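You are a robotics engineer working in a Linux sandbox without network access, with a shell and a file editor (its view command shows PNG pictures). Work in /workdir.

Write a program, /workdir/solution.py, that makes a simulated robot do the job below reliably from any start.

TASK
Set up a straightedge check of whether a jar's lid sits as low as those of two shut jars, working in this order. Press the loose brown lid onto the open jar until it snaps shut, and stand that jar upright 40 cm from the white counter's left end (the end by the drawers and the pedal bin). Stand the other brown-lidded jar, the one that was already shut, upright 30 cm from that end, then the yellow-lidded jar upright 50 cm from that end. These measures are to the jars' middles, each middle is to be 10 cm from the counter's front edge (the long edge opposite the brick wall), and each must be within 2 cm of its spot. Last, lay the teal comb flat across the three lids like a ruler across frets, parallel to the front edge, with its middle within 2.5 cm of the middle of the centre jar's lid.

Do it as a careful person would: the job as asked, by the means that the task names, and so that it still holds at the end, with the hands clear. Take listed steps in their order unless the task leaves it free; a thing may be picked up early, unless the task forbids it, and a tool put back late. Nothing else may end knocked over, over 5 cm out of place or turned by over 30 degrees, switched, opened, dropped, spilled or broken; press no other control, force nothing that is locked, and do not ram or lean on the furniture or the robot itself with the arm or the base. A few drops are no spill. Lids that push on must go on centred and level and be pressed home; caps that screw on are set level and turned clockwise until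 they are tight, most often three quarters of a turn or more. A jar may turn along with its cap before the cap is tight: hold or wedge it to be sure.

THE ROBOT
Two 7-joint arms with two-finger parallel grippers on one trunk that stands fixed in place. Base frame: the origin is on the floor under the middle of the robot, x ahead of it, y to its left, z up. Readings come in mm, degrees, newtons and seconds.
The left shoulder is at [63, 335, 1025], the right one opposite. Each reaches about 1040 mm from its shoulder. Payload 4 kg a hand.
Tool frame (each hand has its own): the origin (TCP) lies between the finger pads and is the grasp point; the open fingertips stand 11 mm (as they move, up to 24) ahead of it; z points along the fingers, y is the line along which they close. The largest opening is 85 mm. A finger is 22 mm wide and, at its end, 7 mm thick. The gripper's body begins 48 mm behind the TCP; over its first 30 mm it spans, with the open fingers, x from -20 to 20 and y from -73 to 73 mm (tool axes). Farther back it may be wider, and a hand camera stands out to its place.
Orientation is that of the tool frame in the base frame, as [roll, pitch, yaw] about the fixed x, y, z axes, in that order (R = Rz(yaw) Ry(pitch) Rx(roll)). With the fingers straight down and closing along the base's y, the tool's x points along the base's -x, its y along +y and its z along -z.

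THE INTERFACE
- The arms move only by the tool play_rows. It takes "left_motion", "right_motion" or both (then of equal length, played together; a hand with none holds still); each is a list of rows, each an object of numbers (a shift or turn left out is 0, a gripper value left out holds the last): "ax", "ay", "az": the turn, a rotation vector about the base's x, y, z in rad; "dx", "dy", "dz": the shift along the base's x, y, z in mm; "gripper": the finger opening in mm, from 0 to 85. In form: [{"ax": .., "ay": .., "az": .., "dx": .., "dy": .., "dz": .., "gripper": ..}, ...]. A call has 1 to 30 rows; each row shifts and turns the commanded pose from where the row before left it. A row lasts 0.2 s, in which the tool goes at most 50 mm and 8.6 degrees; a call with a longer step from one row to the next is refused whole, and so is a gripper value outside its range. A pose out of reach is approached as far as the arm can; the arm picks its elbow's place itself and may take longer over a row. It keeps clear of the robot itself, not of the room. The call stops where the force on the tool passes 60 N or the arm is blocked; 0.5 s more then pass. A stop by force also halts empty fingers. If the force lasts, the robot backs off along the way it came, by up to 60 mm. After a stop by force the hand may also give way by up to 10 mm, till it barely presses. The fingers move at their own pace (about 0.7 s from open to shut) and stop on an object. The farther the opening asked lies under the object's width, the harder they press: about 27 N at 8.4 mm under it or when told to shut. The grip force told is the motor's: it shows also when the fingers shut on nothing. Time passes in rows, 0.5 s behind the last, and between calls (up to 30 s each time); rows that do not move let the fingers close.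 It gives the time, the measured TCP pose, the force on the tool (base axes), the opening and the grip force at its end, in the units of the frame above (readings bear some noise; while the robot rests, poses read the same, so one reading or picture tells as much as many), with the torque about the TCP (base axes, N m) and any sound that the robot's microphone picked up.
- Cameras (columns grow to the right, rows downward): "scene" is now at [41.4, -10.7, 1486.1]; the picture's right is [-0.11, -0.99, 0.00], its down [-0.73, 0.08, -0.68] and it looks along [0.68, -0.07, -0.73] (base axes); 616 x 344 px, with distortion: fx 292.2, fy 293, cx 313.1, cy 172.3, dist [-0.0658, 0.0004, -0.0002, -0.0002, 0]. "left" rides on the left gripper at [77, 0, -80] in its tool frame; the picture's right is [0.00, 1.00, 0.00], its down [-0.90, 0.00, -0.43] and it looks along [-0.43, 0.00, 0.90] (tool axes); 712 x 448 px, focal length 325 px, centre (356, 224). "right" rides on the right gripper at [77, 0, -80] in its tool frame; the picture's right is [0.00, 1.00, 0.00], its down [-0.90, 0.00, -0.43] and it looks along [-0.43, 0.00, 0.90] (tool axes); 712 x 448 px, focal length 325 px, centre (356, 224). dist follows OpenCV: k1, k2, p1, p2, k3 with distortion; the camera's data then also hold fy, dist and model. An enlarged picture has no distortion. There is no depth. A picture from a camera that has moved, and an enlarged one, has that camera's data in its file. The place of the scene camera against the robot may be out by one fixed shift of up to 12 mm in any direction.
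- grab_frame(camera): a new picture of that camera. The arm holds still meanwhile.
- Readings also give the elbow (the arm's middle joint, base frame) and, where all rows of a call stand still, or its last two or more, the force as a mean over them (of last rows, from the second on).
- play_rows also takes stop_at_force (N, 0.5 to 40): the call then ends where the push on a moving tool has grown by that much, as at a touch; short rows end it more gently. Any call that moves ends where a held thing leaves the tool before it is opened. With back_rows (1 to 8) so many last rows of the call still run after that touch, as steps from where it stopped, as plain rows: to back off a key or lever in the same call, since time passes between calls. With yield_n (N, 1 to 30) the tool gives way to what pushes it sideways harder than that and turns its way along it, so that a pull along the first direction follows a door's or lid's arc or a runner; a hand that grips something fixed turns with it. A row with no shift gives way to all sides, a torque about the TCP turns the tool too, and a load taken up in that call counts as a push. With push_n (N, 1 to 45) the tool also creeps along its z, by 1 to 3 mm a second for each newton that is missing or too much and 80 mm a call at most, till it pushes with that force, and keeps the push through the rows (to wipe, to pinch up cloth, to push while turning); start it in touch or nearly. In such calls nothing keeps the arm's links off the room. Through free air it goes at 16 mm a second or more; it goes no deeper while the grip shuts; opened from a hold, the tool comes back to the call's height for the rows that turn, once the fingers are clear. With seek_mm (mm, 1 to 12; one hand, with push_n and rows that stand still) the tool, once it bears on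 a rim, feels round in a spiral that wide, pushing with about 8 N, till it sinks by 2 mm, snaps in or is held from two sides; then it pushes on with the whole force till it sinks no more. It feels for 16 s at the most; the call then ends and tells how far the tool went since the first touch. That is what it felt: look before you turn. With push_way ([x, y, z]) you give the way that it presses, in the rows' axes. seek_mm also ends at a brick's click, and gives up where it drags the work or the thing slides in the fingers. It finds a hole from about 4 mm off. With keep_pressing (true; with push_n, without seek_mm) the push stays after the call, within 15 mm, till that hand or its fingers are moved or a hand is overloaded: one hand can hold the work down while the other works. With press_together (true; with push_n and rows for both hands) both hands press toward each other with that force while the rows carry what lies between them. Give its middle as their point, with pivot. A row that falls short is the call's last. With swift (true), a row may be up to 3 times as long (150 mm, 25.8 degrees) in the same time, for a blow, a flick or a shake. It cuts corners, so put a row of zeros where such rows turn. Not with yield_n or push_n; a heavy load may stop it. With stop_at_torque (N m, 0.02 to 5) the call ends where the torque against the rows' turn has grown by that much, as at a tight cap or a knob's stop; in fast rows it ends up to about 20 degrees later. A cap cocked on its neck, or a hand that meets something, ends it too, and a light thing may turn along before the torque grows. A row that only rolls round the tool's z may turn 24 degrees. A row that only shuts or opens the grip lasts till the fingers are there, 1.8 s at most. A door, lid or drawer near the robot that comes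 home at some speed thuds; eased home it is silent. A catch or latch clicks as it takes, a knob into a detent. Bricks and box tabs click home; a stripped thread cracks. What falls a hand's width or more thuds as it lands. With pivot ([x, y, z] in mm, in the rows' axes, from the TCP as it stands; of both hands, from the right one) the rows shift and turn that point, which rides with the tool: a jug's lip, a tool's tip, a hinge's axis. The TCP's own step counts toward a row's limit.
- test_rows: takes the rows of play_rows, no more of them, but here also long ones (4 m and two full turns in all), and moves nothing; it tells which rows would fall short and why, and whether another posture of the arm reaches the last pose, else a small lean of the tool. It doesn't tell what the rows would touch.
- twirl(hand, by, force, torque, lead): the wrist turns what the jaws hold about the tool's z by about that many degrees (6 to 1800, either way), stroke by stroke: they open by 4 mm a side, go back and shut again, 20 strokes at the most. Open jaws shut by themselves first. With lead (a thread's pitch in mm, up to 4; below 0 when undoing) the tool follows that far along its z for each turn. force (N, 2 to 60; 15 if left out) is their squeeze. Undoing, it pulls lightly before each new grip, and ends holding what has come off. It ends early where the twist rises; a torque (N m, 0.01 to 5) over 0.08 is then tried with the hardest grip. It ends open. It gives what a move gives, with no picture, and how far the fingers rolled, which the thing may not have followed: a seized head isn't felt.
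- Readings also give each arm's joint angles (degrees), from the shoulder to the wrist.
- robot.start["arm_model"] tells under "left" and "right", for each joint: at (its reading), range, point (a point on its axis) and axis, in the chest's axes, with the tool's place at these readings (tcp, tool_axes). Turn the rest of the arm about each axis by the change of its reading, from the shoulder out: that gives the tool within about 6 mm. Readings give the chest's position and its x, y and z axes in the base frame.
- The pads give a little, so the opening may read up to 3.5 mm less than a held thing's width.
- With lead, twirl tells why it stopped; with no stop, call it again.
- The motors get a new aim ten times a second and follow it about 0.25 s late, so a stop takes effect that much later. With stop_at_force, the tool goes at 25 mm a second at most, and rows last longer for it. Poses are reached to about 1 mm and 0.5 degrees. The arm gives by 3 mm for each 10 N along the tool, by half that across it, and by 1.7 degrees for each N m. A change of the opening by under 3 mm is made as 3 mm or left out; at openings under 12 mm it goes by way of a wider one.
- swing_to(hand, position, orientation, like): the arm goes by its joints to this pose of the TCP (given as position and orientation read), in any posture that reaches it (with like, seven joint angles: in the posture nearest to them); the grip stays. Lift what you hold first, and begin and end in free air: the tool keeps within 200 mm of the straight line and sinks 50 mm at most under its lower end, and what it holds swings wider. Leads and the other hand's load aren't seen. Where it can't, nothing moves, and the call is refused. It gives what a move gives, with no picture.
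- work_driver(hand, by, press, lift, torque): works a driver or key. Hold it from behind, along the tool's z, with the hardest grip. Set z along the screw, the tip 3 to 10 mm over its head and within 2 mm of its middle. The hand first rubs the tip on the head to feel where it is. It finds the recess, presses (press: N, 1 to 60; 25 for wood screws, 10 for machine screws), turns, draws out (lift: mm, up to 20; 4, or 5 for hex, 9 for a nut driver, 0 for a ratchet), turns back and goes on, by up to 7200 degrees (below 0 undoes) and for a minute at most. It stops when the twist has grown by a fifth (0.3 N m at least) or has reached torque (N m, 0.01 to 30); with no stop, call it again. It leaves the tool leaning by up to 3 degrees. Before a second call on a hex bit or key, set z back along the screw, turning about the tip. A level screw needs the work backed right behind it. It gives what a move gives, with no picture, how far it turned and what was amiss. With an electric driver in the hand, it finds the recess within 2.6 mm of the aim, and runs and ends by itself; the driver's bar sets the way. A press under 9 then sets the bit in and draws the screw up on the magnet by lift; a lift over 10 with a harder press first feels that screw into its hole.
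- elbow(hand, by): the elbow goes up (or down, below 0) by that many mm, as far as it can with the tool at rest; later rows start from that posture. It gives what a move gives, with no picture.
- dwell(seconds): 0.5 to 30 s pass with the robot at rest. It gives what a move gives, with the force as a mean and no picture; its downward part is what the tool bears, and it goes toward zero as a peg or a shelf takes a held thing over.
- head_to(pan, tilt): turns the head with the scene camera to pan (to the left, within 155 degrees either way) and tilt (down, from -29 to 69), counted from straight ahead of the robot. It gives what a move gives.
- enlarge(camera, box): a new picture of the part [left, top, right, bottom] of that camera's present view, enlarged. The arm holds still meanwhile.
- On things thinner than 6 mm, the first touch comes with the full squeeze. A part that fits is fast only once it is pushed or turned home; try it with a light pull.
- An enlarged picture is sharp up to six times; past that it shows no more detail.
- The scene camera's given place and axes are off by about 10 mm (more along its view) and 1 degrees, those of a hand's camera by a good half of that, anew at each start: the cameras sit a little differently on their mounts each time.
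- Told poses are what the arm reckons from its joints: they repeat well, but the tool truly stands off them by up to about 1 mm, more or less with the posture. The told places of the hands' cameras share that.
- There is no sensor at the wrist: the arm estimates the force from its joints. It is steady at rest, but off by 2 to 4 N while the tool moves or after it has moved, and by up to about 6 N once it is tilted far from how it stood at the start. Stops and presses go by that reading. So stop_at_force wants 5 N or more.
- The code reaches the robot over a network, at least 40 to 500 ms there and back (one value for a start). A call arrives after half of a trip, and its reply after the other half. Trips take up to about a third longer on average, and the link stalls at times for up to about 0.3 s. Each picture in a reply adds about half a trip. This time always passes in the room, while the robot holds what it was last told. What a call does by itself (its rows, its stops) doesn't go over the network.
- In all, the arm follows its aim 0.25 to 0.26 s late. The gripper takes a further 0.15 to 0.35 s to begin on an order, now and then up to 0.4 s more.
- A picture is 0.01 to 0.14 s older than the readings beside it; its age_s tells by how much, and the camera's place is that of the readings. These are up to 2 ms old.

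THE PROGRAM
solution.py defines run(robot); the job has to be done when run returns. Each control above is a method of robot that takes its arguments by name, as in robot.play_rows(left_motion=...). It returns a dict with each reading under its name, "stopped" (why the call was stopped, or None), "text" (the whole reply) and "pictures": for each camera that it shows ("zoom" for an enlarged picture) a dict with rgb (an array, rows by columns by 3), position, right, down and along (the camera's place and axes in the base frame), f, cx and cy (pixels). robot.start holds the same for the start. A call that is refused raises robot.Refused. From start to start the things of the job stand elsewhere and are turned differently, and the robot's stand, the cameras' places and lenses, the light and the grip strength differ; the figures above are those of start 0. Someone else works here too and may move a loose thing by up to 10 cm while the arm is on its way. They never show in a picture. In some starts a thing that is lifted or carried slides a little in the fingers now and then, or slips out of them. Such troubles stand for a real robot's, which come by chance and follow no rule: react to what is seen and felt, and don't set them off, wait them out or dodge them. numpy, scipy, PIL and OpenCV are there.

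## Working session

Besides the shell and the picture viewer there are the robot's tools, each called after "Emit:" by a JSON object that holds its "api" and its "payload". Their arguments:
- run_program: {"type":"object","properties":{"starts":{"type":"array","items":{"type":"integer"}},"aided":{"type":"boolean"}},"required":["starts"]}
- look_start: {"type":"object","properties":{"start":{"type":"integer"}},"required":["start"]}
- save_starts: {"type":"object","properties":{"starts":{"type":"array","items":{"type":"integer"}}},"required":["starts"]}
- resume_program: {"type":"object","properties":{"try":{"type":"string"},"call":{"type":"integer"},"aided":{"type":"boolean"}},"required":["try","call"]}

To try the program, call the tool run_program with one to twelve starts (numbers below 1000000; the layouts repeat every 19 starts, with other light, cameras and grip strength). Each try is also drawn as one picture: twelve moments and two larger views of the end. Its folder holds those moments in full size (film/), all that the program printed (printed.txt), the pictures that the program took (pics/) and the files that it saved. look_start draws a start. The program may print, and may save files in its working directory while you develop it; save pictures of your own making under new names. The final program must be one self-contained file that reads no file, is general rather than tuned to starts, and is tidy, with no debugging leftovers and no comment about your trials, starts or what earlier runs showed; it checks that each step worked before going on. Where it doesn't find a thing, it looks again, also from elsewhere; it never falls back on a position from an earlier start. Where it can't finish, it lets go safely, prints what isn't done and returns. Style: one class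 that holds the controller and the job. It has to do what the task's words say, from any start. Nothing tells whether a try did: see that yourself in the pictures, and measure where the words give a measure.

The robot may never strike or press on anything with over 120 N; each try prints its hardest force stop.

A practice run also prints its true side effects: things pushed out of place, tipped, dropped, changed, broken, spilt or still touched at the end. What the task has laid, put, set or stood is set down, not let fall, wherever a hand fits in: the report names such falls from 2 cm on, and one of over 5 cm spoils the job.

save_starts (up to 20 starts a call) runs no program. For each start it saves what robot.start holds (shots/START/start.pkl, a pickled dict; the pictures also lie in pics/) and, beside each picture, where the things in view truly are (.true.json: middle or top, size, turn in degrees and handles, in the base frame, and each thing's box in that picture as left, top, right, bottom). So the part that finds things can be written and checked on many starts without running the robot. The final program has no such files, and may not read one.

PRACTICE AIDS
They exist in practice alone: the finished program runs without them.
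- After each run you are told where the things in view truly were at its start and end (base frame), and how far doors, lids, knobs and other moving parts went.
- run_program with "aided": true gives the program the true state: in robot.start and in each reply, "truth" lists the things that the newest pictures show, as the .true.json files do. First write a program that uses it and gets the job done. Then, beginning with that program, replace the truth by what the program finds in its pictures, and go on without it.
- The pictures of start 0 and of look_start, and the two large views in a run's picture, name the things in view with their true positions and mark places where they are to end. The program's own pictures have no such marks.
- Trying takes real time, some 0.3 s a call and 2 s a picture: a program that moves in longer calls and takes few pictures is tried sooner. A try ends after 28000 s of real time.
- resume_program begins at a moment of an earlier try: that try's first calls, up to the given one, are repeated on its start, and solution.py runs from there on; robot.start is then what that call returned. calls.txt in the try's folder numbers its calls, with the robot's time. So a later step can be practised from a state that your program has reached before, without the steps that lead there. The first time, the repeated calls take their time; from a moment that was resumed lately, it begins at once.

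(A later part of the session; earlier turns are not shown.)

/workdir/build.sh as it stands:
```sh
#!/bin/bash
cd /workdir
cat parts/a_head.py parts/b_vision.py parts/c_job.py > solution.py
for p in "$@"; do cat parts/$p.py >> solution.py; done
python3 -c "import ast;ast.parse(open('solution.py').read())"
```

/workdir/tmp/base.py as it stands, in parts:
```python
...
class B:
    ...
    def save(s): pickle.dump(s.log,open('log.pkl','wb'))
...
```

Emit:
{"api": "run_program", "payload": {"starts": [173,174,175,176,177,178,179,180,181,182,183,184]}}

```text
start 173: the program ran to its end; ended at 233 s after 165 calls; force stops 0; side effects: none; picture: runs/036_start173/film.png
truly, at the start (base frame, mm): body butter jar middle [438.0, 85.0, 925.0], turned -45.0 degrees; counter front strip top [594.0, -56.0, 900.0], turned -45.0 degrees; body butter jar middle [665.0, -226.0, 925.0], turned -45.0 degrees; clay mask jar middle [750.0, -127.0, 925.0], turned -45.0 degrees; comb middle [659.0, 26.0, 902.0], turned -45.0 degrees; lid middle [368.0, 156.0, 905.0], turned -45.0 degrees; kitchen scale tare button middle [526.0, 243.0, 919.0], slid to -0.0 (shut 0.0, open 2.0); kitchen scale middle [548.0, 343.0, 909.0], turned -45.0 degrees; hand mirror middle [672.0, 241.0, 906.0], turned 48.0 degrees; lid middle [665.0, -226.0, 948.0], turned -45.0 degrees
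truly, at the end (base frame, mm): body butter jar middle [566.0, -72.0, 925.0], turned -44.0 degrees; body butter jar middle [494.0, -3.0, 925.0], turned -44.0 degrees; clay mask jar middle [635.0, -143.0, 925.0], turned -45.0 degrees; comb middle [566.0, -72.0, 955.0], turned -45.0 degrees; lid middle [566.0, -72.0, 948.0], turned -43.0 degrees; kitchen scale middle [548.0, 343.0, 909.0], turned -45.0 degrees; kitchen scale tare button middle [526.0, 243.0, 919.0], slid to -0.0 (shut 0.0, open 2.0); spray bottle trigger middle [673.0, 541.0, 1125.0], turned to -0.0 degrees (shut 0.0, open 20.0)
truly, parts that move: kitchen scale tare button slides from 0 (shut) to 2 (open) mm: -0 at the start, -0 to -0 on the way, -0 at the end; spray bottle trigger turns from 0 (shut) to 20 (open) degrees: -0 at the start, -0 to -0 on the way, -0 at the end; outlet switch turns from -12 (shut) to 12 (open) degrees: -12 at the start, -12 to -12 on the way, -12 at the end; second drawer slides from 0 (shut) to 485 (open) mm: 0 at the start, 0 to 0 on the way, 0 at the end
Shutting the open jar.
Standing the centre jar.
Standing the brown jar.
The hold was lost.
Standing the brown jar.
Standing the yellow jar.
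Laying the comb.
Done: the lid is shut, the three jars stand in their row and the comb lies across them.

start 174: the program ran to its end; ended at 258 s after 148 calls; force stops 0; side effects: none; picture: runs/036_start174/film.png
truly, at the start (base frame, mm): body butter jar middle [476.0, 66.0, 925.0], turned 123.0 degrees; counter front strip top [629.0, -92.0, 900.0], turned -45.0 degrees; body butter jar middle [700.0, -261.0, 925.0], turned -45.0 degrees; clay mask jar middle [785.0, -162.0, 925.0], turned -45.0 degrees; comb middle [672.0, -7.0, 902.0], turned -45.0 degrees; lid middle [403.0, 120.0, 905.0], turned -45.0 degrees; kitchen scale tare button middle [561.0, 208.0, 919.0], slid to -0.0 (shut 0.0, open 2.0); kitchen scale middle [583.0, 308.0, 909.0], turned -45.0 degrees
truly, at the end (base frame, mm): body butter jar middle [600.0, -107.0, 925.0], turned 125.0 degrees; body butter jar middle [531.0, -36.0, 925.0], turned -45.0 degrees; clay mask jar middle [671.0, -178.0, 925.0], turned -45.0 degrees; comb middle [600.0, -107.0, 955.0], turned -45.0 degrees; lid middle [600.0, -107.0, 948.0], turned -45.0 degrees; kitchen scale middle [583.0, 308.0, 909.0], turned -45.0 degrees; spray bottle trigger middle [709.0, 506.0, 1125.0], turned to -0.0 degrees (shut 0.0, open 20.0)
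truly, parts that move: kitchen scale tare button slides from 0 (shut) to 2 (open) mm: -0 at the start, -0 to -0 on the way, -0 at the end; spray bottle trigger turns from 0 (shut) to 20 (open) degrees: -0 at the start, -0 to -0 on the way, -0 at the end; outlet switch turns from -12 (shut) to 12 (open) degrees: -12 at the start, -12 to -12 on the way, -12 at the end; second drawer slides from 0 (shut) to 485 (open) mm: 0 at the start, 0 to 0 on the way, 0 at the end
Shutting the open jar.
Standing the centre jar.
Standing the brown jar.
Standing the yellow jar.
Laying the comb.
Done: the lid is shut, the three jars stand in their row and the comb lies across them.

start 175: the program ran to its end; ended at 222 s after 168 calls; force stops 0; side effects: none; picture: runs/036_start175/film.png
truly, at the start (base frame, mm): body butter jar middle [474.0, 120.0, 925.0], turned -45.0 degrees; counter front strip top [629.0, -21.0, 900.0], turned -45.0 degrees; body butter jar middle [700.0, -191.0, 925.0], turned -45.0 degrees; clay mask jar middle [785.0, -92.0, 925.0], turned -45.0 degrees; comb middle [665.0, 75.0, 902.0], turned -45.0 degrees; lid middle [403.0, 191.0, 905.0], turned -45.0 degrees; kitchen scale tare button middle [561.0, 279.0, 919.0], slid to -0.0 (shut 0.0, open 2.0); kitchen scale middle [583.0, 378.0, 909.0], turned -45.0 degrees; lid middle [700.0, -191.0, 948.0], turned -45.0 degrees
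truly, at the end (base frame, mm): body butter jar middle [605.0, -35.0, 925.0], turned -45.0 degrees; body butter jar middle [530.0, 35.0, 925.0], turned -45.0 degrees; clay mask jar middle [671.0, -107.0, 925.0], turned -45.0 degrees; comb middle [601.0, -36.0, 955.0], turned -45.0 degrees; lid middle [605.0, -35.0, 948.0], turned -45.0 degrees; kitchen scale middle [583.0, 378.0, 909.0], turned -45.0 degrees; spray bottle trigger middle [709.0, 576.0, 1125.0], turned to -0.0 degrees (shut 0.0, open 20.0)
truly, parts that move: kitchen scale tare button slides from 0 (shut) to 2 (open) mm: -0 at the start, -0 to -0 on the way, -0 at the end; spray bottle trigger turns from 0 (shut) to 20 (open) degrees: -0 at the start, -0 to -0 on the way, -0 at the end; outlet switch turns from -12 (shut) to 12 (open) degrees: -12 at the start, -12 to -12 on the way, -12 at the end; second drawer slides from 0 (shut) to 485 (open) mm: 0 at the start, 0 to 0 on the way, 0 at the end
Shutting the open jar.
Standing the centre jar.
Standing the brown jar.
Standing the yellow jar.
Laying the comb.
Laying the comb.
Done: the lid is shut, the three jars stand in their row and the comb lies across them.

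start 176: the program ran to its end; ended at 196 s after 148 calls; force stops 0; side effects: none; picture: runs/036_start176/film.png
truly, at the start (base frame, mm): body butter jar middle [403.0, 120.0, 925.0], turned -45.0 degrees; counter front strip top [559.0, -21.0, 900.0], turned -45.0 degrees; body butter jar middle [629.0, -191.0, 925.0], turned -45.0 degrees; clay mask jar middle [714.0, -92.0, 925.0], turned -45.0 degrees; comb middle [616.0, 52.0, 902.0], turned -45.0 degrees; lid middle [332.0, 191.0, 905.0], turned -45.0 degrees; kitchen scale tare button middle [491.0, 279.0, 919.0], slid to -0.0 (shut 0.0, open 2.0); lid middle [629.0, -191.0, 948.0], turned -45.0 degrees; kitchen scale middle [513.0, 378.0, 909.0], turned -45.0 degrees; lid middle [714.0, -92.0, 948.0], turned -45.0 degrees; hand mirror middle [637.0, 276.0, 906.0], turned 48.0 degrees
truly, at the end (base frame, mm): body butter jar middle [529.0, -37.0, 925.0], turned -45.0 degrees; body butter jar middle [459.0, 35.0, 925.0], turned -45.0 degrees; clay mask jar middle [599.0, -106.0, 925.0], turned -45.0 degrees; comb middle [530.0, -38.0, 955.0], turned -45.0 degrees; lid middle [529.0, -37.0, 948.0], turned -45.0 degrees; kitchen scale middle [513.0, 378.0, 909.0], turned -45.0 degrees; kitchen scale tare button middle [491.0, 279.0, 919.0], slid to -0.0 (shut 0.0, open 2.0); spray bottle trigger middle [638.0, 576.0, 1125.0], turned to -0.0 degrees (shut 0.0, open 20.0); spray bottle middle [668.0, 555.0, 1035.0], turned -35.0 degrees
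truly, parts that move: kitchen scale tare button slides from 0 (shut) to 2 (open) mm: -0 at the start, -0 to -0 on the way, -0 at the end; spray bottle trigger turns from 0 (shut) to 20 (open) degrees: -0 at the start, -0 to -0 on the way, -0 at the end; outlet switch turns from -12 (shut) to 12 (open) degrees: -12 at the start, -12 to -12 on the way, -12 at the end; second drawer slides from 0 (shut) to 485 (open) mm: 0 at the start, 0 to 0 on the way, 0 at the end
Shutting the open jar.
Standing the centre jar.
Standing the brown jar.
Standing the yellow jar.
Laying the comb.
Done: the lid is shut, the three jars stand in their row and the comb lies across them.

start 177: the program ran to its end; ended at 207 s after 148 calls; force stops 0; side effects: none; picture: runs/036_start177/film.png
truly, at the start (base frame, mm): body butter jar middle [443.0, 103.0, 925.0], turned 132.0 degrees; counter front strip top [594.0, -56.0, 900.0], turned -45.0 degrees; body butter jar middle [665.0, -226.0, 925.0], turned -45.0 degrees; clay mask jar middle [750.0, -127.0, 925.0], turned -45.0 degrees; comb middle [640.0, 46.0, 902.0], turned -45.0 degrees; lid middle [368.0, 156.0, 905.0], turned -45.0 degrees; kitchen scale tare button middle [526.0, 243.0, 919.0], slid to -0.0 (shut 0.0, open 2.0); kitchen scale middle [548.0, 343.0, 909.0], turned -45.0 degrees; lid middle [665.0, -226.0, 948.0], turned -45.0 degrees
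truly, at the end (base frame, mm): body butter jar middle [565.0, -70.0, 925.0], turned 134.0 degrees; body butter jar middle [490.0, -2.0, 925.0], turned -45.0 degrees; clay mask jar middle [635.0, -142.0, 925.0], turned -45.0 degrees; comb middle [567.0, -68.0, 955.0], turned -45.0 degrees; lid middle [565.0, -70.0, 948.0], turned -44.0 degrees; kitchen scale middle [548.0, 343.0, 909.0], turned -45.0 degrees; kitchen scale tare button middle [526.0, 243.0, 919.0], slid to -0.0 (shut 0.0, open 2.0); spray bottle trigger middle [673.0, 541.0, 1125.0], turned to -0.0 degrees (shut 0.0, open 20.0)
truly, parts that move: kitchen scale tare button slides from 0 (shut) to 2 (open) mm: -0 at the start, -0 to -0 on the way, -0 at the end; spray bottle trigger turns from 0 (shut) to 20 (open) degrees: -0 at the start, -0 to -0 on the way, -0 at the end; outlet switch turns from -12 (shut) to 12 (open) degrees: -12 at the start, -12 to -12 on the way, -12 at the end; second drawer slides from 0 (shut) to 485 (open) mm: 0 at the start, 0 to 0 on the way, 0 at the end
Shutting the open jar.
Standing the centre jar.
Standing the brown jar.
Standing the yellow jar.
Laying the comb.
Done: the lid is shut, the three jars stand in their row and the comb lies across them.

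start 178: the program ran to its end; ended at 205 s after 150 calls; force stops 0; side effects: none; picture: runs/036_start178/film.png
truly, at the start (base frame, mm): body butter jar middle [457.0, 77.0, 925.0], turned 75.0 degrees; counter front strip top [594.0, -56.0, 900.0], turned -45.0 degrees; body butter jar middle [665.0, -226.0, 925.0], turned -45.0 degrees; clay mask jar middle [750.0, -127.0, 925.0], turned -45.0 degrees; comb middle [636.0, 29.0, 902.0], turned -45.0 degrees; lid middle [368.0, 156.0, 905.0], turned -45.0 degrees; kitchen scale tare button middle [526.0, 243.0, 919.0], slid to -0.0 (shut 0.0, open 2.0); kitchen scale middle [548.0, 343.0, 909.0], turned -45.0 degrees; lid middle [665.0, -226.0, 948.0], turned -45.0 degrees; hand mirror middle [672.0, 241.0, 906.0], turned 48.0 degrees; lid middle [750.0, -127.0, 948.0], turned -45.0 degrees; spray bottle trigger middle [673.0, 541.0, 1125.0], turned to -0.0 degrees (shut 0.0, open 20.0)
truly, at the end (base frame, mm): body butter jar middle [565.0, -72.0, 925.0], turned 75.0 degrees; body butter jar middle [495.0, -2.0, 925.0], turned -45.0 degrees; clay mask jar middle [635.0, -143.0, 925.0], turned -45.0 degrees; comb middle [565.0, -73.0, 955.0], turned -45.0 degrees; lid middle [565.0, -72.0, 948.0], turned -44.0 degrees; kitchen scale middle [548.0, 343.0, 909.0], turned -45.0 degrees; kitchen scale tare button middle [526.0, 243.0, 919.0], slid to -0.0 (shut 0.0, open 2.0); spray bottle trigger middle [673.0, 541.0, 1125.0], turned to -0.0 degrees (shut 0.0, open 20.0)
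truly, parts that move: kitchen scale tare button slides from 0 (shut) to 2 (open) mm: -0 at the start, -0 to -0 on the way, -0 at the end; spray bottle trigger turns from 0 (shut) to 20 (open) degrees: -0 at the start, -0 to -0 on the way, -0 at the end; outlet switch turns from -12 (shut) to 12 (open) degrees: -12 at the start, -12 to -12 on the way, -12 at the end; second drawer slides from 0 (shut) to 485 (open) mm: 0 at the start, 0 to 0 on the way, 0 at the end
Shutting the open jar.
Standing the centre jar.
Standing the brown jar.
Standing the yellow jar.
Laying the comb.
Done: the lid is shut, the three jars stand in their row and the comb lies across them.

start 179: the program ran to its end; ended at 230 s after 149 calls; force stops 0; side effects: none; picture: runs/036_start179/film.png
truly, at the start (base frame, mm): body butter jar middle [474.0, 50.0, 925.0], turned -45.0 degrees; counter front strip top [629.0, -92.0, 900.0], turned -45.0 degrees; body butter jar middle [700.0, -261.0, 925.0], turned -45.0 degrees; clay mask jar middle [785.0, -162.0, 925.0], turned -45.0 degrees; comb middle [666.0, 12.0, 902.0], turned -45.0 degrees; lid middle [403.0, 120.0, 905.0], turned -45.0 degrees; kitchen scale tare button middle [561.0, 208.0, 919.0], slid to -0.0 (shut 0.0, open 2.0); lid middle [700.0, -261.0, 948.0], turned -45.0 degrees; kitchen scale middle [583.0, 308.0, 909.0], turned -45.0 degrees; lid middle [785.0, -162.0, 948.0], turned -45.0 degrees
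truly, at the end (base frame, mm): body butter jar middle [602.0, -106.0, 925.0], turned -44.0 degrees; body butter jar middle [532.0, -36.0, 925.0], turned -45.0 degrees; clay mask jar middle [673.0, -178.0, 925.0], turned -45.0 degrees; comb middle [603.0, -106.0, 955.0], turned -45.0 degrees; lid middle [602.0, -106.0, 948.0], turned -45.0 degrees; kitchen scale middle [583.0, 308.0, 909.0], turned -45.0 degrees; spray bottle trigger middle [709.0, 506.0, 1125.0], turned to -0.0 degrees (shut 0.0, open 20.0); kitchen scale tare button middle [561.0, 208.0, 919.0], slid to -0.0 (shut 0.0, open 2.0)
truly, parts that move: kitchen scale tare button slides from 0 (shut) to 2 (open) mm: -0 at the start, -0 to -0 on the way, -0 at the end; spray bottle trigger turns from 0 (shut) to 20 (open) degrees: -0 at the start, -0 to -0 on the way, -0 at the end; outlet switch turns from -12 (shut) to 12 (open) degrees: -12 at the start, -12 to -12 on the way, -12 at the end; second drawer slides from 0 (shut) to 485 (open) mm: 0 at the start, 0 to 0 on the way, 0 at the end
Shutting the open jar.
Standing the centre jar.
Standing the brown jar.
Standing the yellow jar.
Laying the comb.
Done: the lid is shut, the three jars stand in their row and the comb lies across them.

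start 180: the program ran to its end; ended at 229 s after 148 calls; force stops 0; side effects: none; picture: runs/036_start180/film.png
truly, at the start (base frame, mm): body butter jar middle [474.0, 49.0, 925.0], turned -45.0 degrees; counter front strip top [629.0, -92.0, 900.0], turned -45.0 degrees; body butter jar middle [700.0, -262.0, 925.0], turned -45.0 degrees; clay mask jar middle [785.0, -163.0, 925.0], turned -45.0 degrees; comb middle [663.0, 13.0, 902.0], turned -45.0 degrees; lid middle [403.0, 120.0, 905.0], turned -45.0 degrees; kitchen scale tare button middle [561.0, 208.0, 919.0], slid to -0.0 (shut 0.0, open 2.0); kitchen scale middle [583.0, 308.0, 909.0], turned -45.0 degrees; lid middle [700.0, -262.0, 948.0], turned -45.0 degrees
truly, at the end (base frame, mm): body butter jar middle [600.0, -108.0, 925.0], turned -44.0 degrees; body butter jar middle [529.0, -36.0, 925.0], turned -45.0 degrees; clay mask jar middle [671.0, -178.0, 925.0], turned -45.0 degrees; comb middle [603.0, -107.0, 955.0], turned -45.0 degrees; lid middle [600.0, -108.0, 948.0], turned -44.0 degrees; kitchen scale middle [583.0, 308.0, 909.0], turned -45.0 degrees; spray bottle trigger middle [709.0, 505.0, 1125.0], turned to -0.0 degrees (shut 0.0, open 20.0); kitchen scale tare button middle [561.0, 208.0, 919.0], slid to -0.0 (shut 0.0, open 2.0)
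truly, parts that move: kitchen scale tare button slides from 0 (shut) to 2 (open) mm: -0 at the start, -0 to -0 on the way, -0 at the end; spray bottle trigger turns from 0 (shut) to 20 (open) degrees: -0 at the start, -0 to -0 on the way, -0 at the end; outlet switch turns from -12 (shut) to 12 (open) degrees: -12 at the start, -12 to -12 on the way, -12 at the end; second drawer slides from 0 (shut) to 485 (open) mm: 0 at the start, 0 to 0 on the way, 0 at the end
Shutting the open jar.
Standing the centre jar.
Standing the brown jar.
Standing the yellow jar.
Laying the comb.
Done: the lid is shut, the three jars stand in their row and the comb lies across them.

start 181: the program ran to its end; ended at 212 s after 148 calls; force stops 0; side effects: none; picture: runs/036_start181/film.png
truly, at the start (base frame, mm): body butter jar middle [465.0, 46.0, 925.0], turned -40.0 degrees; counter front strip top [629.0, -92.0, 900.0], turned -45.0 degrees; body butter jar middle [700.0, -261.0, 925.0], turned -45.0 degrees; clay mask jar middle [785.0, -162.0, 925.0], turned -45.0 degrees; comb middle [672.0, -7.0, 902.0], turned -45.0 degrees; lid middle [403.0, 120.0, 905.0], turned -45.0 degrees; kitchen scale tare button middle [561.0, 208.0, 919.0], slid to -0.0 (shut 0.0, open 2.0); lid middle [700.0, -261.0, 948.0], turned -45.0 degrees; kitchen scale middle [583.0, 308.0, 909.0], turned -45.0 degrees
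truly, at the end (base frame, mm): body butter jar middle [601.0, -105.0, 925.0], turned -40.0 degrees; body butter jar middle [529.0, -36.0, 925.0], turned -45.0 degrees; clay mask jar middle [670.0, -177.0, 925.0], turned -45.0 degrees; comb middle [603.0, -106.0, 955.0], turned -45.0 degrees; lid middle [601.0, -105.0, 948.0], turned -45.0 degrees; kitchen scale middle [583.0, 308.0, 909.0], turned -45.0 degrees; spray bottle trigger middle [709.0, 506.0, 1125.0], turned to -0.0 degrees (shut 0.0, open 20.0)
truly, parts that move: kitchen scale tare button slides from 0 (shut) to 2 (open) mm: -0 at the start, -0 to -0 on the way, -0 at the end; spray bottle trigger turns from 0 (shut) to 20 (open) degrees: -0 at the start, -0 to -0 on the way, -0 at the end; outlet switch turns from -12 (shut) to 12 (open) degrees: -12 at the start, -12 to -12 on the way, -12 at the end; second drawer slides from 0 (shut) to 485 (open) mm: 0 at the start, 0 to 0 on the way, 0 at the end
Shutting the open jar.
Standing the centre jar.
Standing the brown jar.
Standing the yellow jar.
Laying the comb.
Done: the lid is shut, the three jars stand in their row and the comb lies across them.

start 182: the program ran to its end; ended at 222 s after 163 calls; force stops 0; side effects: none; picture: runs/036_start182/film.png
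truly, at the start (base frame, mm): body butter jar middle [422.0, 55.0, 925.0], turned -97.0 degrees; counter front strip top [559.0, -92.0, 900.0], turned -45.0 degrees; body butter jar middle [629.0, -261.0, 925.0], turned -45.0 degrees; clay mask jar middle [714.0, -162.0, 925.0], turned -45.0 degrees; comb middle [620.0, -12.0, 902.0], turned -45.0 degrees; lid middle [332.0, 120.0, 905.0], turned -45.0 degrees; kitchen scale tare button middle [491.0, 208.0, 919.0], slid to -0.0 (shut 0.0, open 2.0); lid middle [629.0, -261.0, 948.0], turned -45.0 degrees; kitchen scale middle [513.0, 308.0, 909.0], turned -45.0 degrees; lid middle [714.0, -162.0, 948.0], turned -45.0 degrees; hand mirror middle [636.0, 205.0, 906.0], turned 48.0 degrees
truly, at the end (base frame, mm): body butter jar middle [530.0, -105.0, 925.0], turned -97.0 degrees; body butter jar middle [461.0, -35.0, 925.0], turned -45.0 degrees; clay mask jar middle [601.0, -177.0, 925.0], turned -37.0 degrees; comb middle [530.0, -105.0, 955.0], turned -45.0 degrees; lid middle [530.0, -105.0, 948.0], turned -52.0 degrees; spray bottle trigger middle [638.0, 506.0, 1125.0], turned to -0.0 degrees (shut 0.0, open 20.0); kitchen scale middle [513.0, 308.0, 909.0], turned -45.0 degrees; spray bottle middle [668.0, 485.0, 1035.0], turned -35.0 degrees
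truly, parts that move: kitchen scale tare button slides from 0 (shut) to 2 (open) mm: -0 at the start, -0 to -0 on the way, -0 at the end; spray bottle trigger turns from 0 (shut) to 20 (open) degrees: -0 at the start, -0 to -0 on the way, -0 at the end; outlet switch turns from -12 (shut) to 12 (open) degrees: -12 at the start, -12 to -12 on the way, -12 at the end
Shutting the open jar.
Standing the centre jar.
Standing the brown jar.
Standing the yellow jar.
The hold was lost.
Standing the yellow jar.
Laying the comb.
Done: the lid is shut, the three jars stand in their row and the comb lies across them.

start 183: the program ran to its end; ended at 231 s after 148 calls; force stops 0; side effects: none; picture: runs/036_start183/film.png
truly, at the start (base frame, mm): body butter jar middle [438.0, 85.0, 925.0], turned -45.0 degrees; counter front strip top [594.0, -57.0, 900.0], turned -45.0 degrees; body butter jar middle [665.0, -226.0, 925.0], turned -45.0 degrees; clay mask jar middle [750.0, -127.0, 925.0], turned -45.0 degrees; comb middle [651.0, 23.0, 902.0], turned -45.0 degrees; lid middle [368.0, 156.0, 905.0], turned -45.0 degrees; kitchen scale tare button middle [526.0, 243.0, 919.0], slid to -0.0 (shut 0.0, open 2.0); kitchen scale middle [548.0, 343.0, 909.0], turned -45.0 degrees; lid middle [665.0, -226.0, 948.0], turned -45.0 degrees
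truly, at the end (base frame, mm): body butter jar middle [565.0, -73.0, 925.0], turned -44.0 degrees; body butter jar middle [495.0, -1.0, 925.0], turned -45.0 degrees; clay mask jar middle [637.0, -142.0, 925.0], turned -45.0 degrees; comb middle [565.0, -73.0, 955.0], turned -45.0 degrees; lid middle [565.0, -73.0, 948.0], turned -45.0 degrees; kitchen scale middle [548.0, 343.0, 909.0], turned -45.0 degrees; kitchen scale tare button middle [526.0, 243.0, 919.0], slid to -0.0 (shut 0.0, open 2.0); spray bottle trigger middle [674.0, 541.0, 1125.0], turned to -0.0 degrees (shut 0.0, open 20.0)
truly, parts that move: kitchen scale tare button slides from 0 (shut) to 2 (open) mm: -0 at the start, -0 to -0 on the way, -0 at the end; spray bottle trigger turns from 0 (shut) to 20 (open) degrees: -0 at the start, -0 to -0 on the way, -0 at the end; outlet switch turns from -12 (shut) to 12 (open) degrees: -12 at the start, -12 to -12 on the way, -12 at the end; second drawer slides from 0 (shut) to 485 (open) mm: 0 at the start, 0 to 0 on the way, 0 at the end
Shutting the open jar.
Standing the centre jar.
Standing the brown jar.
Standing the yellow jar.
Laying the comb.
Done: the lid is shut, the three jars stand in their row and the comb lies across them.

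start 184: the program ran to its end; ended at 209 s after 149 calls; force stops 0; side effects: none; picture: runs/036_start184/film.png
truly, at the start (base frame, mm): body butter jar middle [531.0, 80.0, 925.0], turned 129.0 degrees; counter front strip top [665.0, -56.0, 900.0], turned -45.0 degrees; body butter jar middle [735.0, -226.0, 925.0], turned -45.0 degrees; clay mask jar middle [820.0, -127.0, 925.0], turned -45.0 degrees; comb middle [707.0, 29.0, 902.0], turned -45.0 degrees; lid middle [438.0, 156.0, 905.0], turned -45.0 degrees; kitchen scale tare button middle [597.0, 243.0, 919.0], slid to -0.0 (shut 0.0, open 2.0); kitchen scale middle [619.0, 343.0, 909.0], turned -45.0 degrees
truly, at the end (base frame, mm): body butter jar middle [634.0, -71.0, 925.0], turned 128.0 degrees; body butter jar middle [564.0, -1.0, 925.0], turned -45.0 degrees; clay mask jar middle [707.0, -143.0, 925.0], turned -45.0 degrees; comb middle [636.0, -71.0, 955.0], turned -45.0 degrees; lid middle [634.0, -71.0, 948.0], turned -44.0 degrees; kitchen scale middle [619.0, 343.0, 909.0], turned -45.0 degrees; kitchen scale tare button middle [597.0, 243.0, 919.0], slid to -0.0 (shut 0.0, open 2.0)
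truly, parts that move: kitchen scale tare button slides from 0 (shut) to 2 (open) mm: -0 at the start, -0 to -0 on the way, -0 at the end; outlet switch turns from -12 (shut) to 12 (open) degrees: -12 at the start, -12 to -12 on the way, -12 at the end; second drawer slides from 0 (shut) to 485 (open) mm: 0 at the start, 0 to 0 on the way, 0 at the end
Shutting the open jar.
Standing the centre jar.
Standing the brown jar.
Standing the yellow jar.
Laying the comb.
Done: the lid is shut, the three jars stand in their row and the comb lies across them.
```

```bash
cd /workdir && python3 - <<'E'
import numpy as np
D={173:((594,-56),(566,-72),(494,-3),(635,-143),(566,-72)),174:((629,-92),(600,-107),(531,-36),(671,-178),(600,-107)),
175:((629,-21),(605,-35),(530,35),(671,-107),(601,-36)),176:((559,-21),(529,-37),(459,35),(599,-106),(530,-38)),
177:((594,-56),(565,-70),(490,-2),(635,-142),(567,-68)),178:((594,-56),(565,-72),(495,-2),(635,-143),(565,-73)),
179:((629,-92),(602,-106),(532,-36),(673,-178),(603,-106)),180:((629,-92),(600,-108),(529,-36),(671,-178),(603,-107)),
181:((629,-92),(601,-105),(529,-36),(670,-177),(603,-106)),182:((559,-92),(530,-105),(461,-35),(601,-177),(530,-105)),
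183:((594,-57),(565,-73),(495,-1),(637,-142),(565,-73)),184:((665,-56),(634,-71),(564,-1),(707,-143),(636,-71))}
for k,v in D.items():
    S,c,b,y,K=map(np.array,v); n=np.linalg.norm
    print(k,*('%.1f'%e for e in (n(c-S-(-28,-14)),n(b-S-(-99,56)),n(y-S-(42,-85)),n(K-c))))
E
awk '{printf "%s:%s:%s  ", $1,$2,substr($4,1,4)} NR%10==0{print ""}' runs/036_start175/calls.txt | tail -6; ls runs/036_start175/pics | grep png | tail -14 | tr '\n' ' '
python3 - <<'E'
from PIL import Image
import glob
f=sorted(glob.glob('/workdir/runs/036_start175/pics/*.png'))[-12:]
W=Image.new('RGB',(3*534,4*336))
for i,p in enumerate(f): W.paste(Image.open(p).resize((534,336)),(i%3*534,i//3*336))
W.save('/workdir/tmp/m175.png')
E
```

```text
173 2.0 3.2 2.2 0.0
174 1.4 1.0 1.0 0.0
175 4.0 0.0 1.0 4.1
176 2.8 1.0 2.0 1.4
177 1.0 5.4 1.4 2.8
178 2.2 2.0 2.2 1.0
179 1.0 2.0 2.2 1.0
180 2.2 1.0 1.0 3.2
181 1.0 1.0 1.0 2.2
182 1.4 1.4 0.0 0.0
183 2.2 0.0 1.0 0.0
184 3.2 2.2 2.0 2.0
111:155.6:play  112:156.6:play  113:156.7:grab  114:157.5:play  115:159.3:play  116:159.4:grab  117:160.3:play  118:161.3:play  119:163.7:play  120:164.9:play  
121:166.1:play  122:167.2:play  123:167.3:grab  124:171.1:play  125:175.0:play  126:175.1:test  127:175.2:grab  128:177.0:play  129:181.0:play  130:182.6:play  
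131:183.4:play  132:183.4:grab  133:184.9:play  134:185.9:play  135:186.0:grab  136:187.5:play  137:189.9:play  138:190.0:grab  139:190.9:play  140:192.1:play  
141:194.2:play  142:195.4:play  143:196.8:play  144:198.3:play  145:199.7:play  146:199.8:grab  147:201.8:play  148:201.8:test  149:201.9:grab  150:203.0:play  
151:205.0:play  152:205.1:grab  153:206.3:play  154:207.3:play  155:207.4:grab  156:208.3:play  157:209.1:play  158:209.2:grab  159:210.0:play  160:210.8:play  
161:213.1:play  162:214.3:play  163:215.3:play  164:216.8:play  165:216.9:grab  166:218.0:play  167:218.1:grab  168:222.0:play  136_right.png 139_right.png 147_right.png 152_left.png 157_left.png 161_left.png 164_left.png 173_left.png 176_left.png 179_left.png 183_left.png 186_left.png 193_left.png 196_left.png 
```

View /workdir/tmp/m175.png

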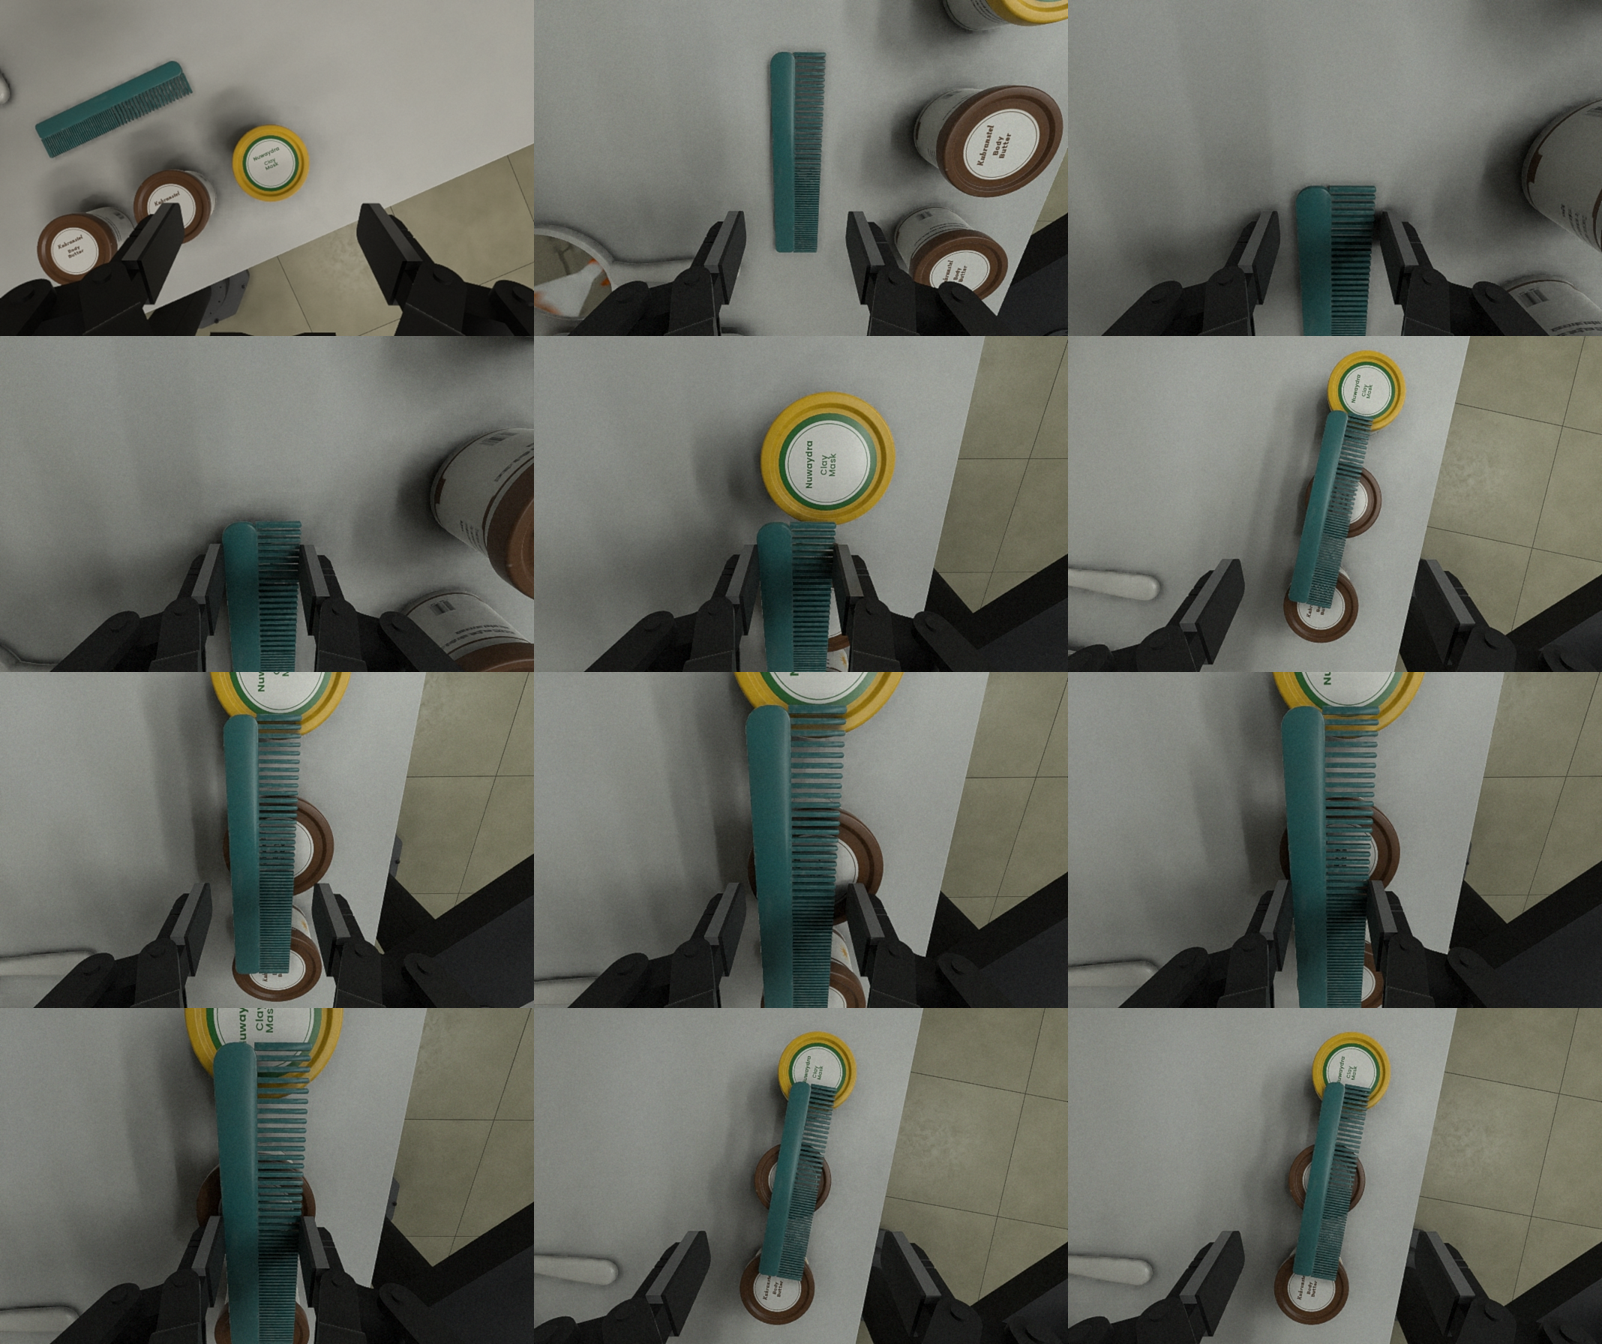

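```bash
cd /workdir && cat > solution.py <<'E'
def run(robot):
    s = robot.start
    print(s["text"][:900])
E
```

```text
(no output)
```

Emit:
{"api": "resume_program", "payload": {"try": "runs/036_start175", "call": 137}}

```text
start 175: the program ran to its end; ended at 190 s after 0 calls; force stops 0; side effects: comb is still touched; picture: runs/037_start175/film.png
truly, at the start (base frame, mm): body butter jar middle [474.0, 120.0, 925.0], turned -45.0 degrees; counter front strip top [629.0, -21.0, 900.0], turned -45.0 degrees; body butter jar middle [700.0, -191.0, 925.0], turned -45.0 degrees; clay mask jar middle [785.0, -92.0, 925.0], turned -45.0 degrees; comb middle [665.0, 75.0, 902.0], turned -45.0 degrees; lid middle [403.0, 191.0, 905.0], turned -45.0 degrees; kitchen scale tare button middle [561.0, 279.0, 919.0], slid to -0.0 (shut 0.0, open 2.0); kitchen scale middle [583.0, 378.0, 909.0], turned -45.0 degrees; lid middle [700.0, -191.0, 948.0], turned -45.0 degrees
truly, at the end (base frame, mm): body butter jar middle [601.0, -36.0, 925.0], turned -44.0 degrees; counter front strip top [629.0, -21.0, 900.0], turned -45.0 degrees; body butter jar middle [531.0, 34.0, 925.0], turned -45.0 degrees; clay mask jar middle [671.0, -107.0, 925.0], turned -45.0 degrees; comb middle [604.0, -15.0, 963.0], turned -45.0 degrees; lid middle [601.0, -36.0, 948.0], turned -44.0 degrees; lid middle [671.0, -107.0, 948.0], turned -45.0 degrees; lid middle [531.0, 34.0, 948.0], turned -45.0 degrees; kitchen scale tare button middle [561.0, 279.0, 919.0], slid to -0.0 (shut 0.0, open 2.0); toothbrush middle [1015.0, 18.0, 908.0], turned 43.0 degrees; hand mirror middle [707.0, 276.0, 906.0], turned 48.0 degrees; hairbrush middle [941.0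, 192.0, 920.0], turned -45.0 degrees
truly, parts that move: kitchen scale tare button slides from 0 (shut) to 2 (open) mm: -0 at the start, -0 to -0 on the way, -0 at the end; spray bottle trigger turns from 0 (shut) to 20 (open) degrees: -0 at the start, -0 to -0 on the way, -0 at the end; outlet switch turns from -12 (shut) to 12 (open) degrees: -12 at the start, -12 to -12 on the way, -12 at the end; second drawer slides from 0 (shut) to 485 (open) mm: 0 at the start, 0 to 0 on the way, 0 at the end
t: 189.9
left_position: [647.9, -61.9, 988.2]
left_orientation: [180.0, -4.5, -45.6]
left_ft_force: [0.0, 2.3, 0.9]
left_ft_torque: [-0.47, 0.12, 0.01]
left_grip_width: 40.0
left_grasp_force: 42.5
left_joint angles: [33.2, 67.3, 0.5, 2.4, -1.4, 106.0, 12.1]
left_elbow: [388.1, 122.1, 1187.0]
left hand out of reach, approached as far as the arm can: row 8 (row 8: joint 4 at its end (1 is at the shoulder); short by 21.0 mm and 0.0 degrees)
right_position: [279.3, -458.8, 1150.8]
right_orientation: [180.0, 0.2, 20.2]
right_ft_force: [-0.3, -0.4, -0.2]
right_ft_torque: [0.08, 0.04, 0.11]
right_grip_width: 85.3
right_grasp_force: 0.0
right_joint angles: [21.1, -12.7, 39.2, 95.6, 8.1, 94.4, 38.1]
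right_elbow: [-20.0, -367.9, 1435.9]
left joints allow a turn about the tool's z of: [160.0, -180.0]
chest position: [0.0, -0.1, 1024.8]
chest axes: [[1.0, 0.0, 0.0], [0.0, 1.0, 0.0], [0.0, 0.0, 1.0]]
```

```bash
cd /workdir && ./build.sh && md5sum solution.py
```

```text
94984870dafc253d83683226b07491fe  solution.py
```

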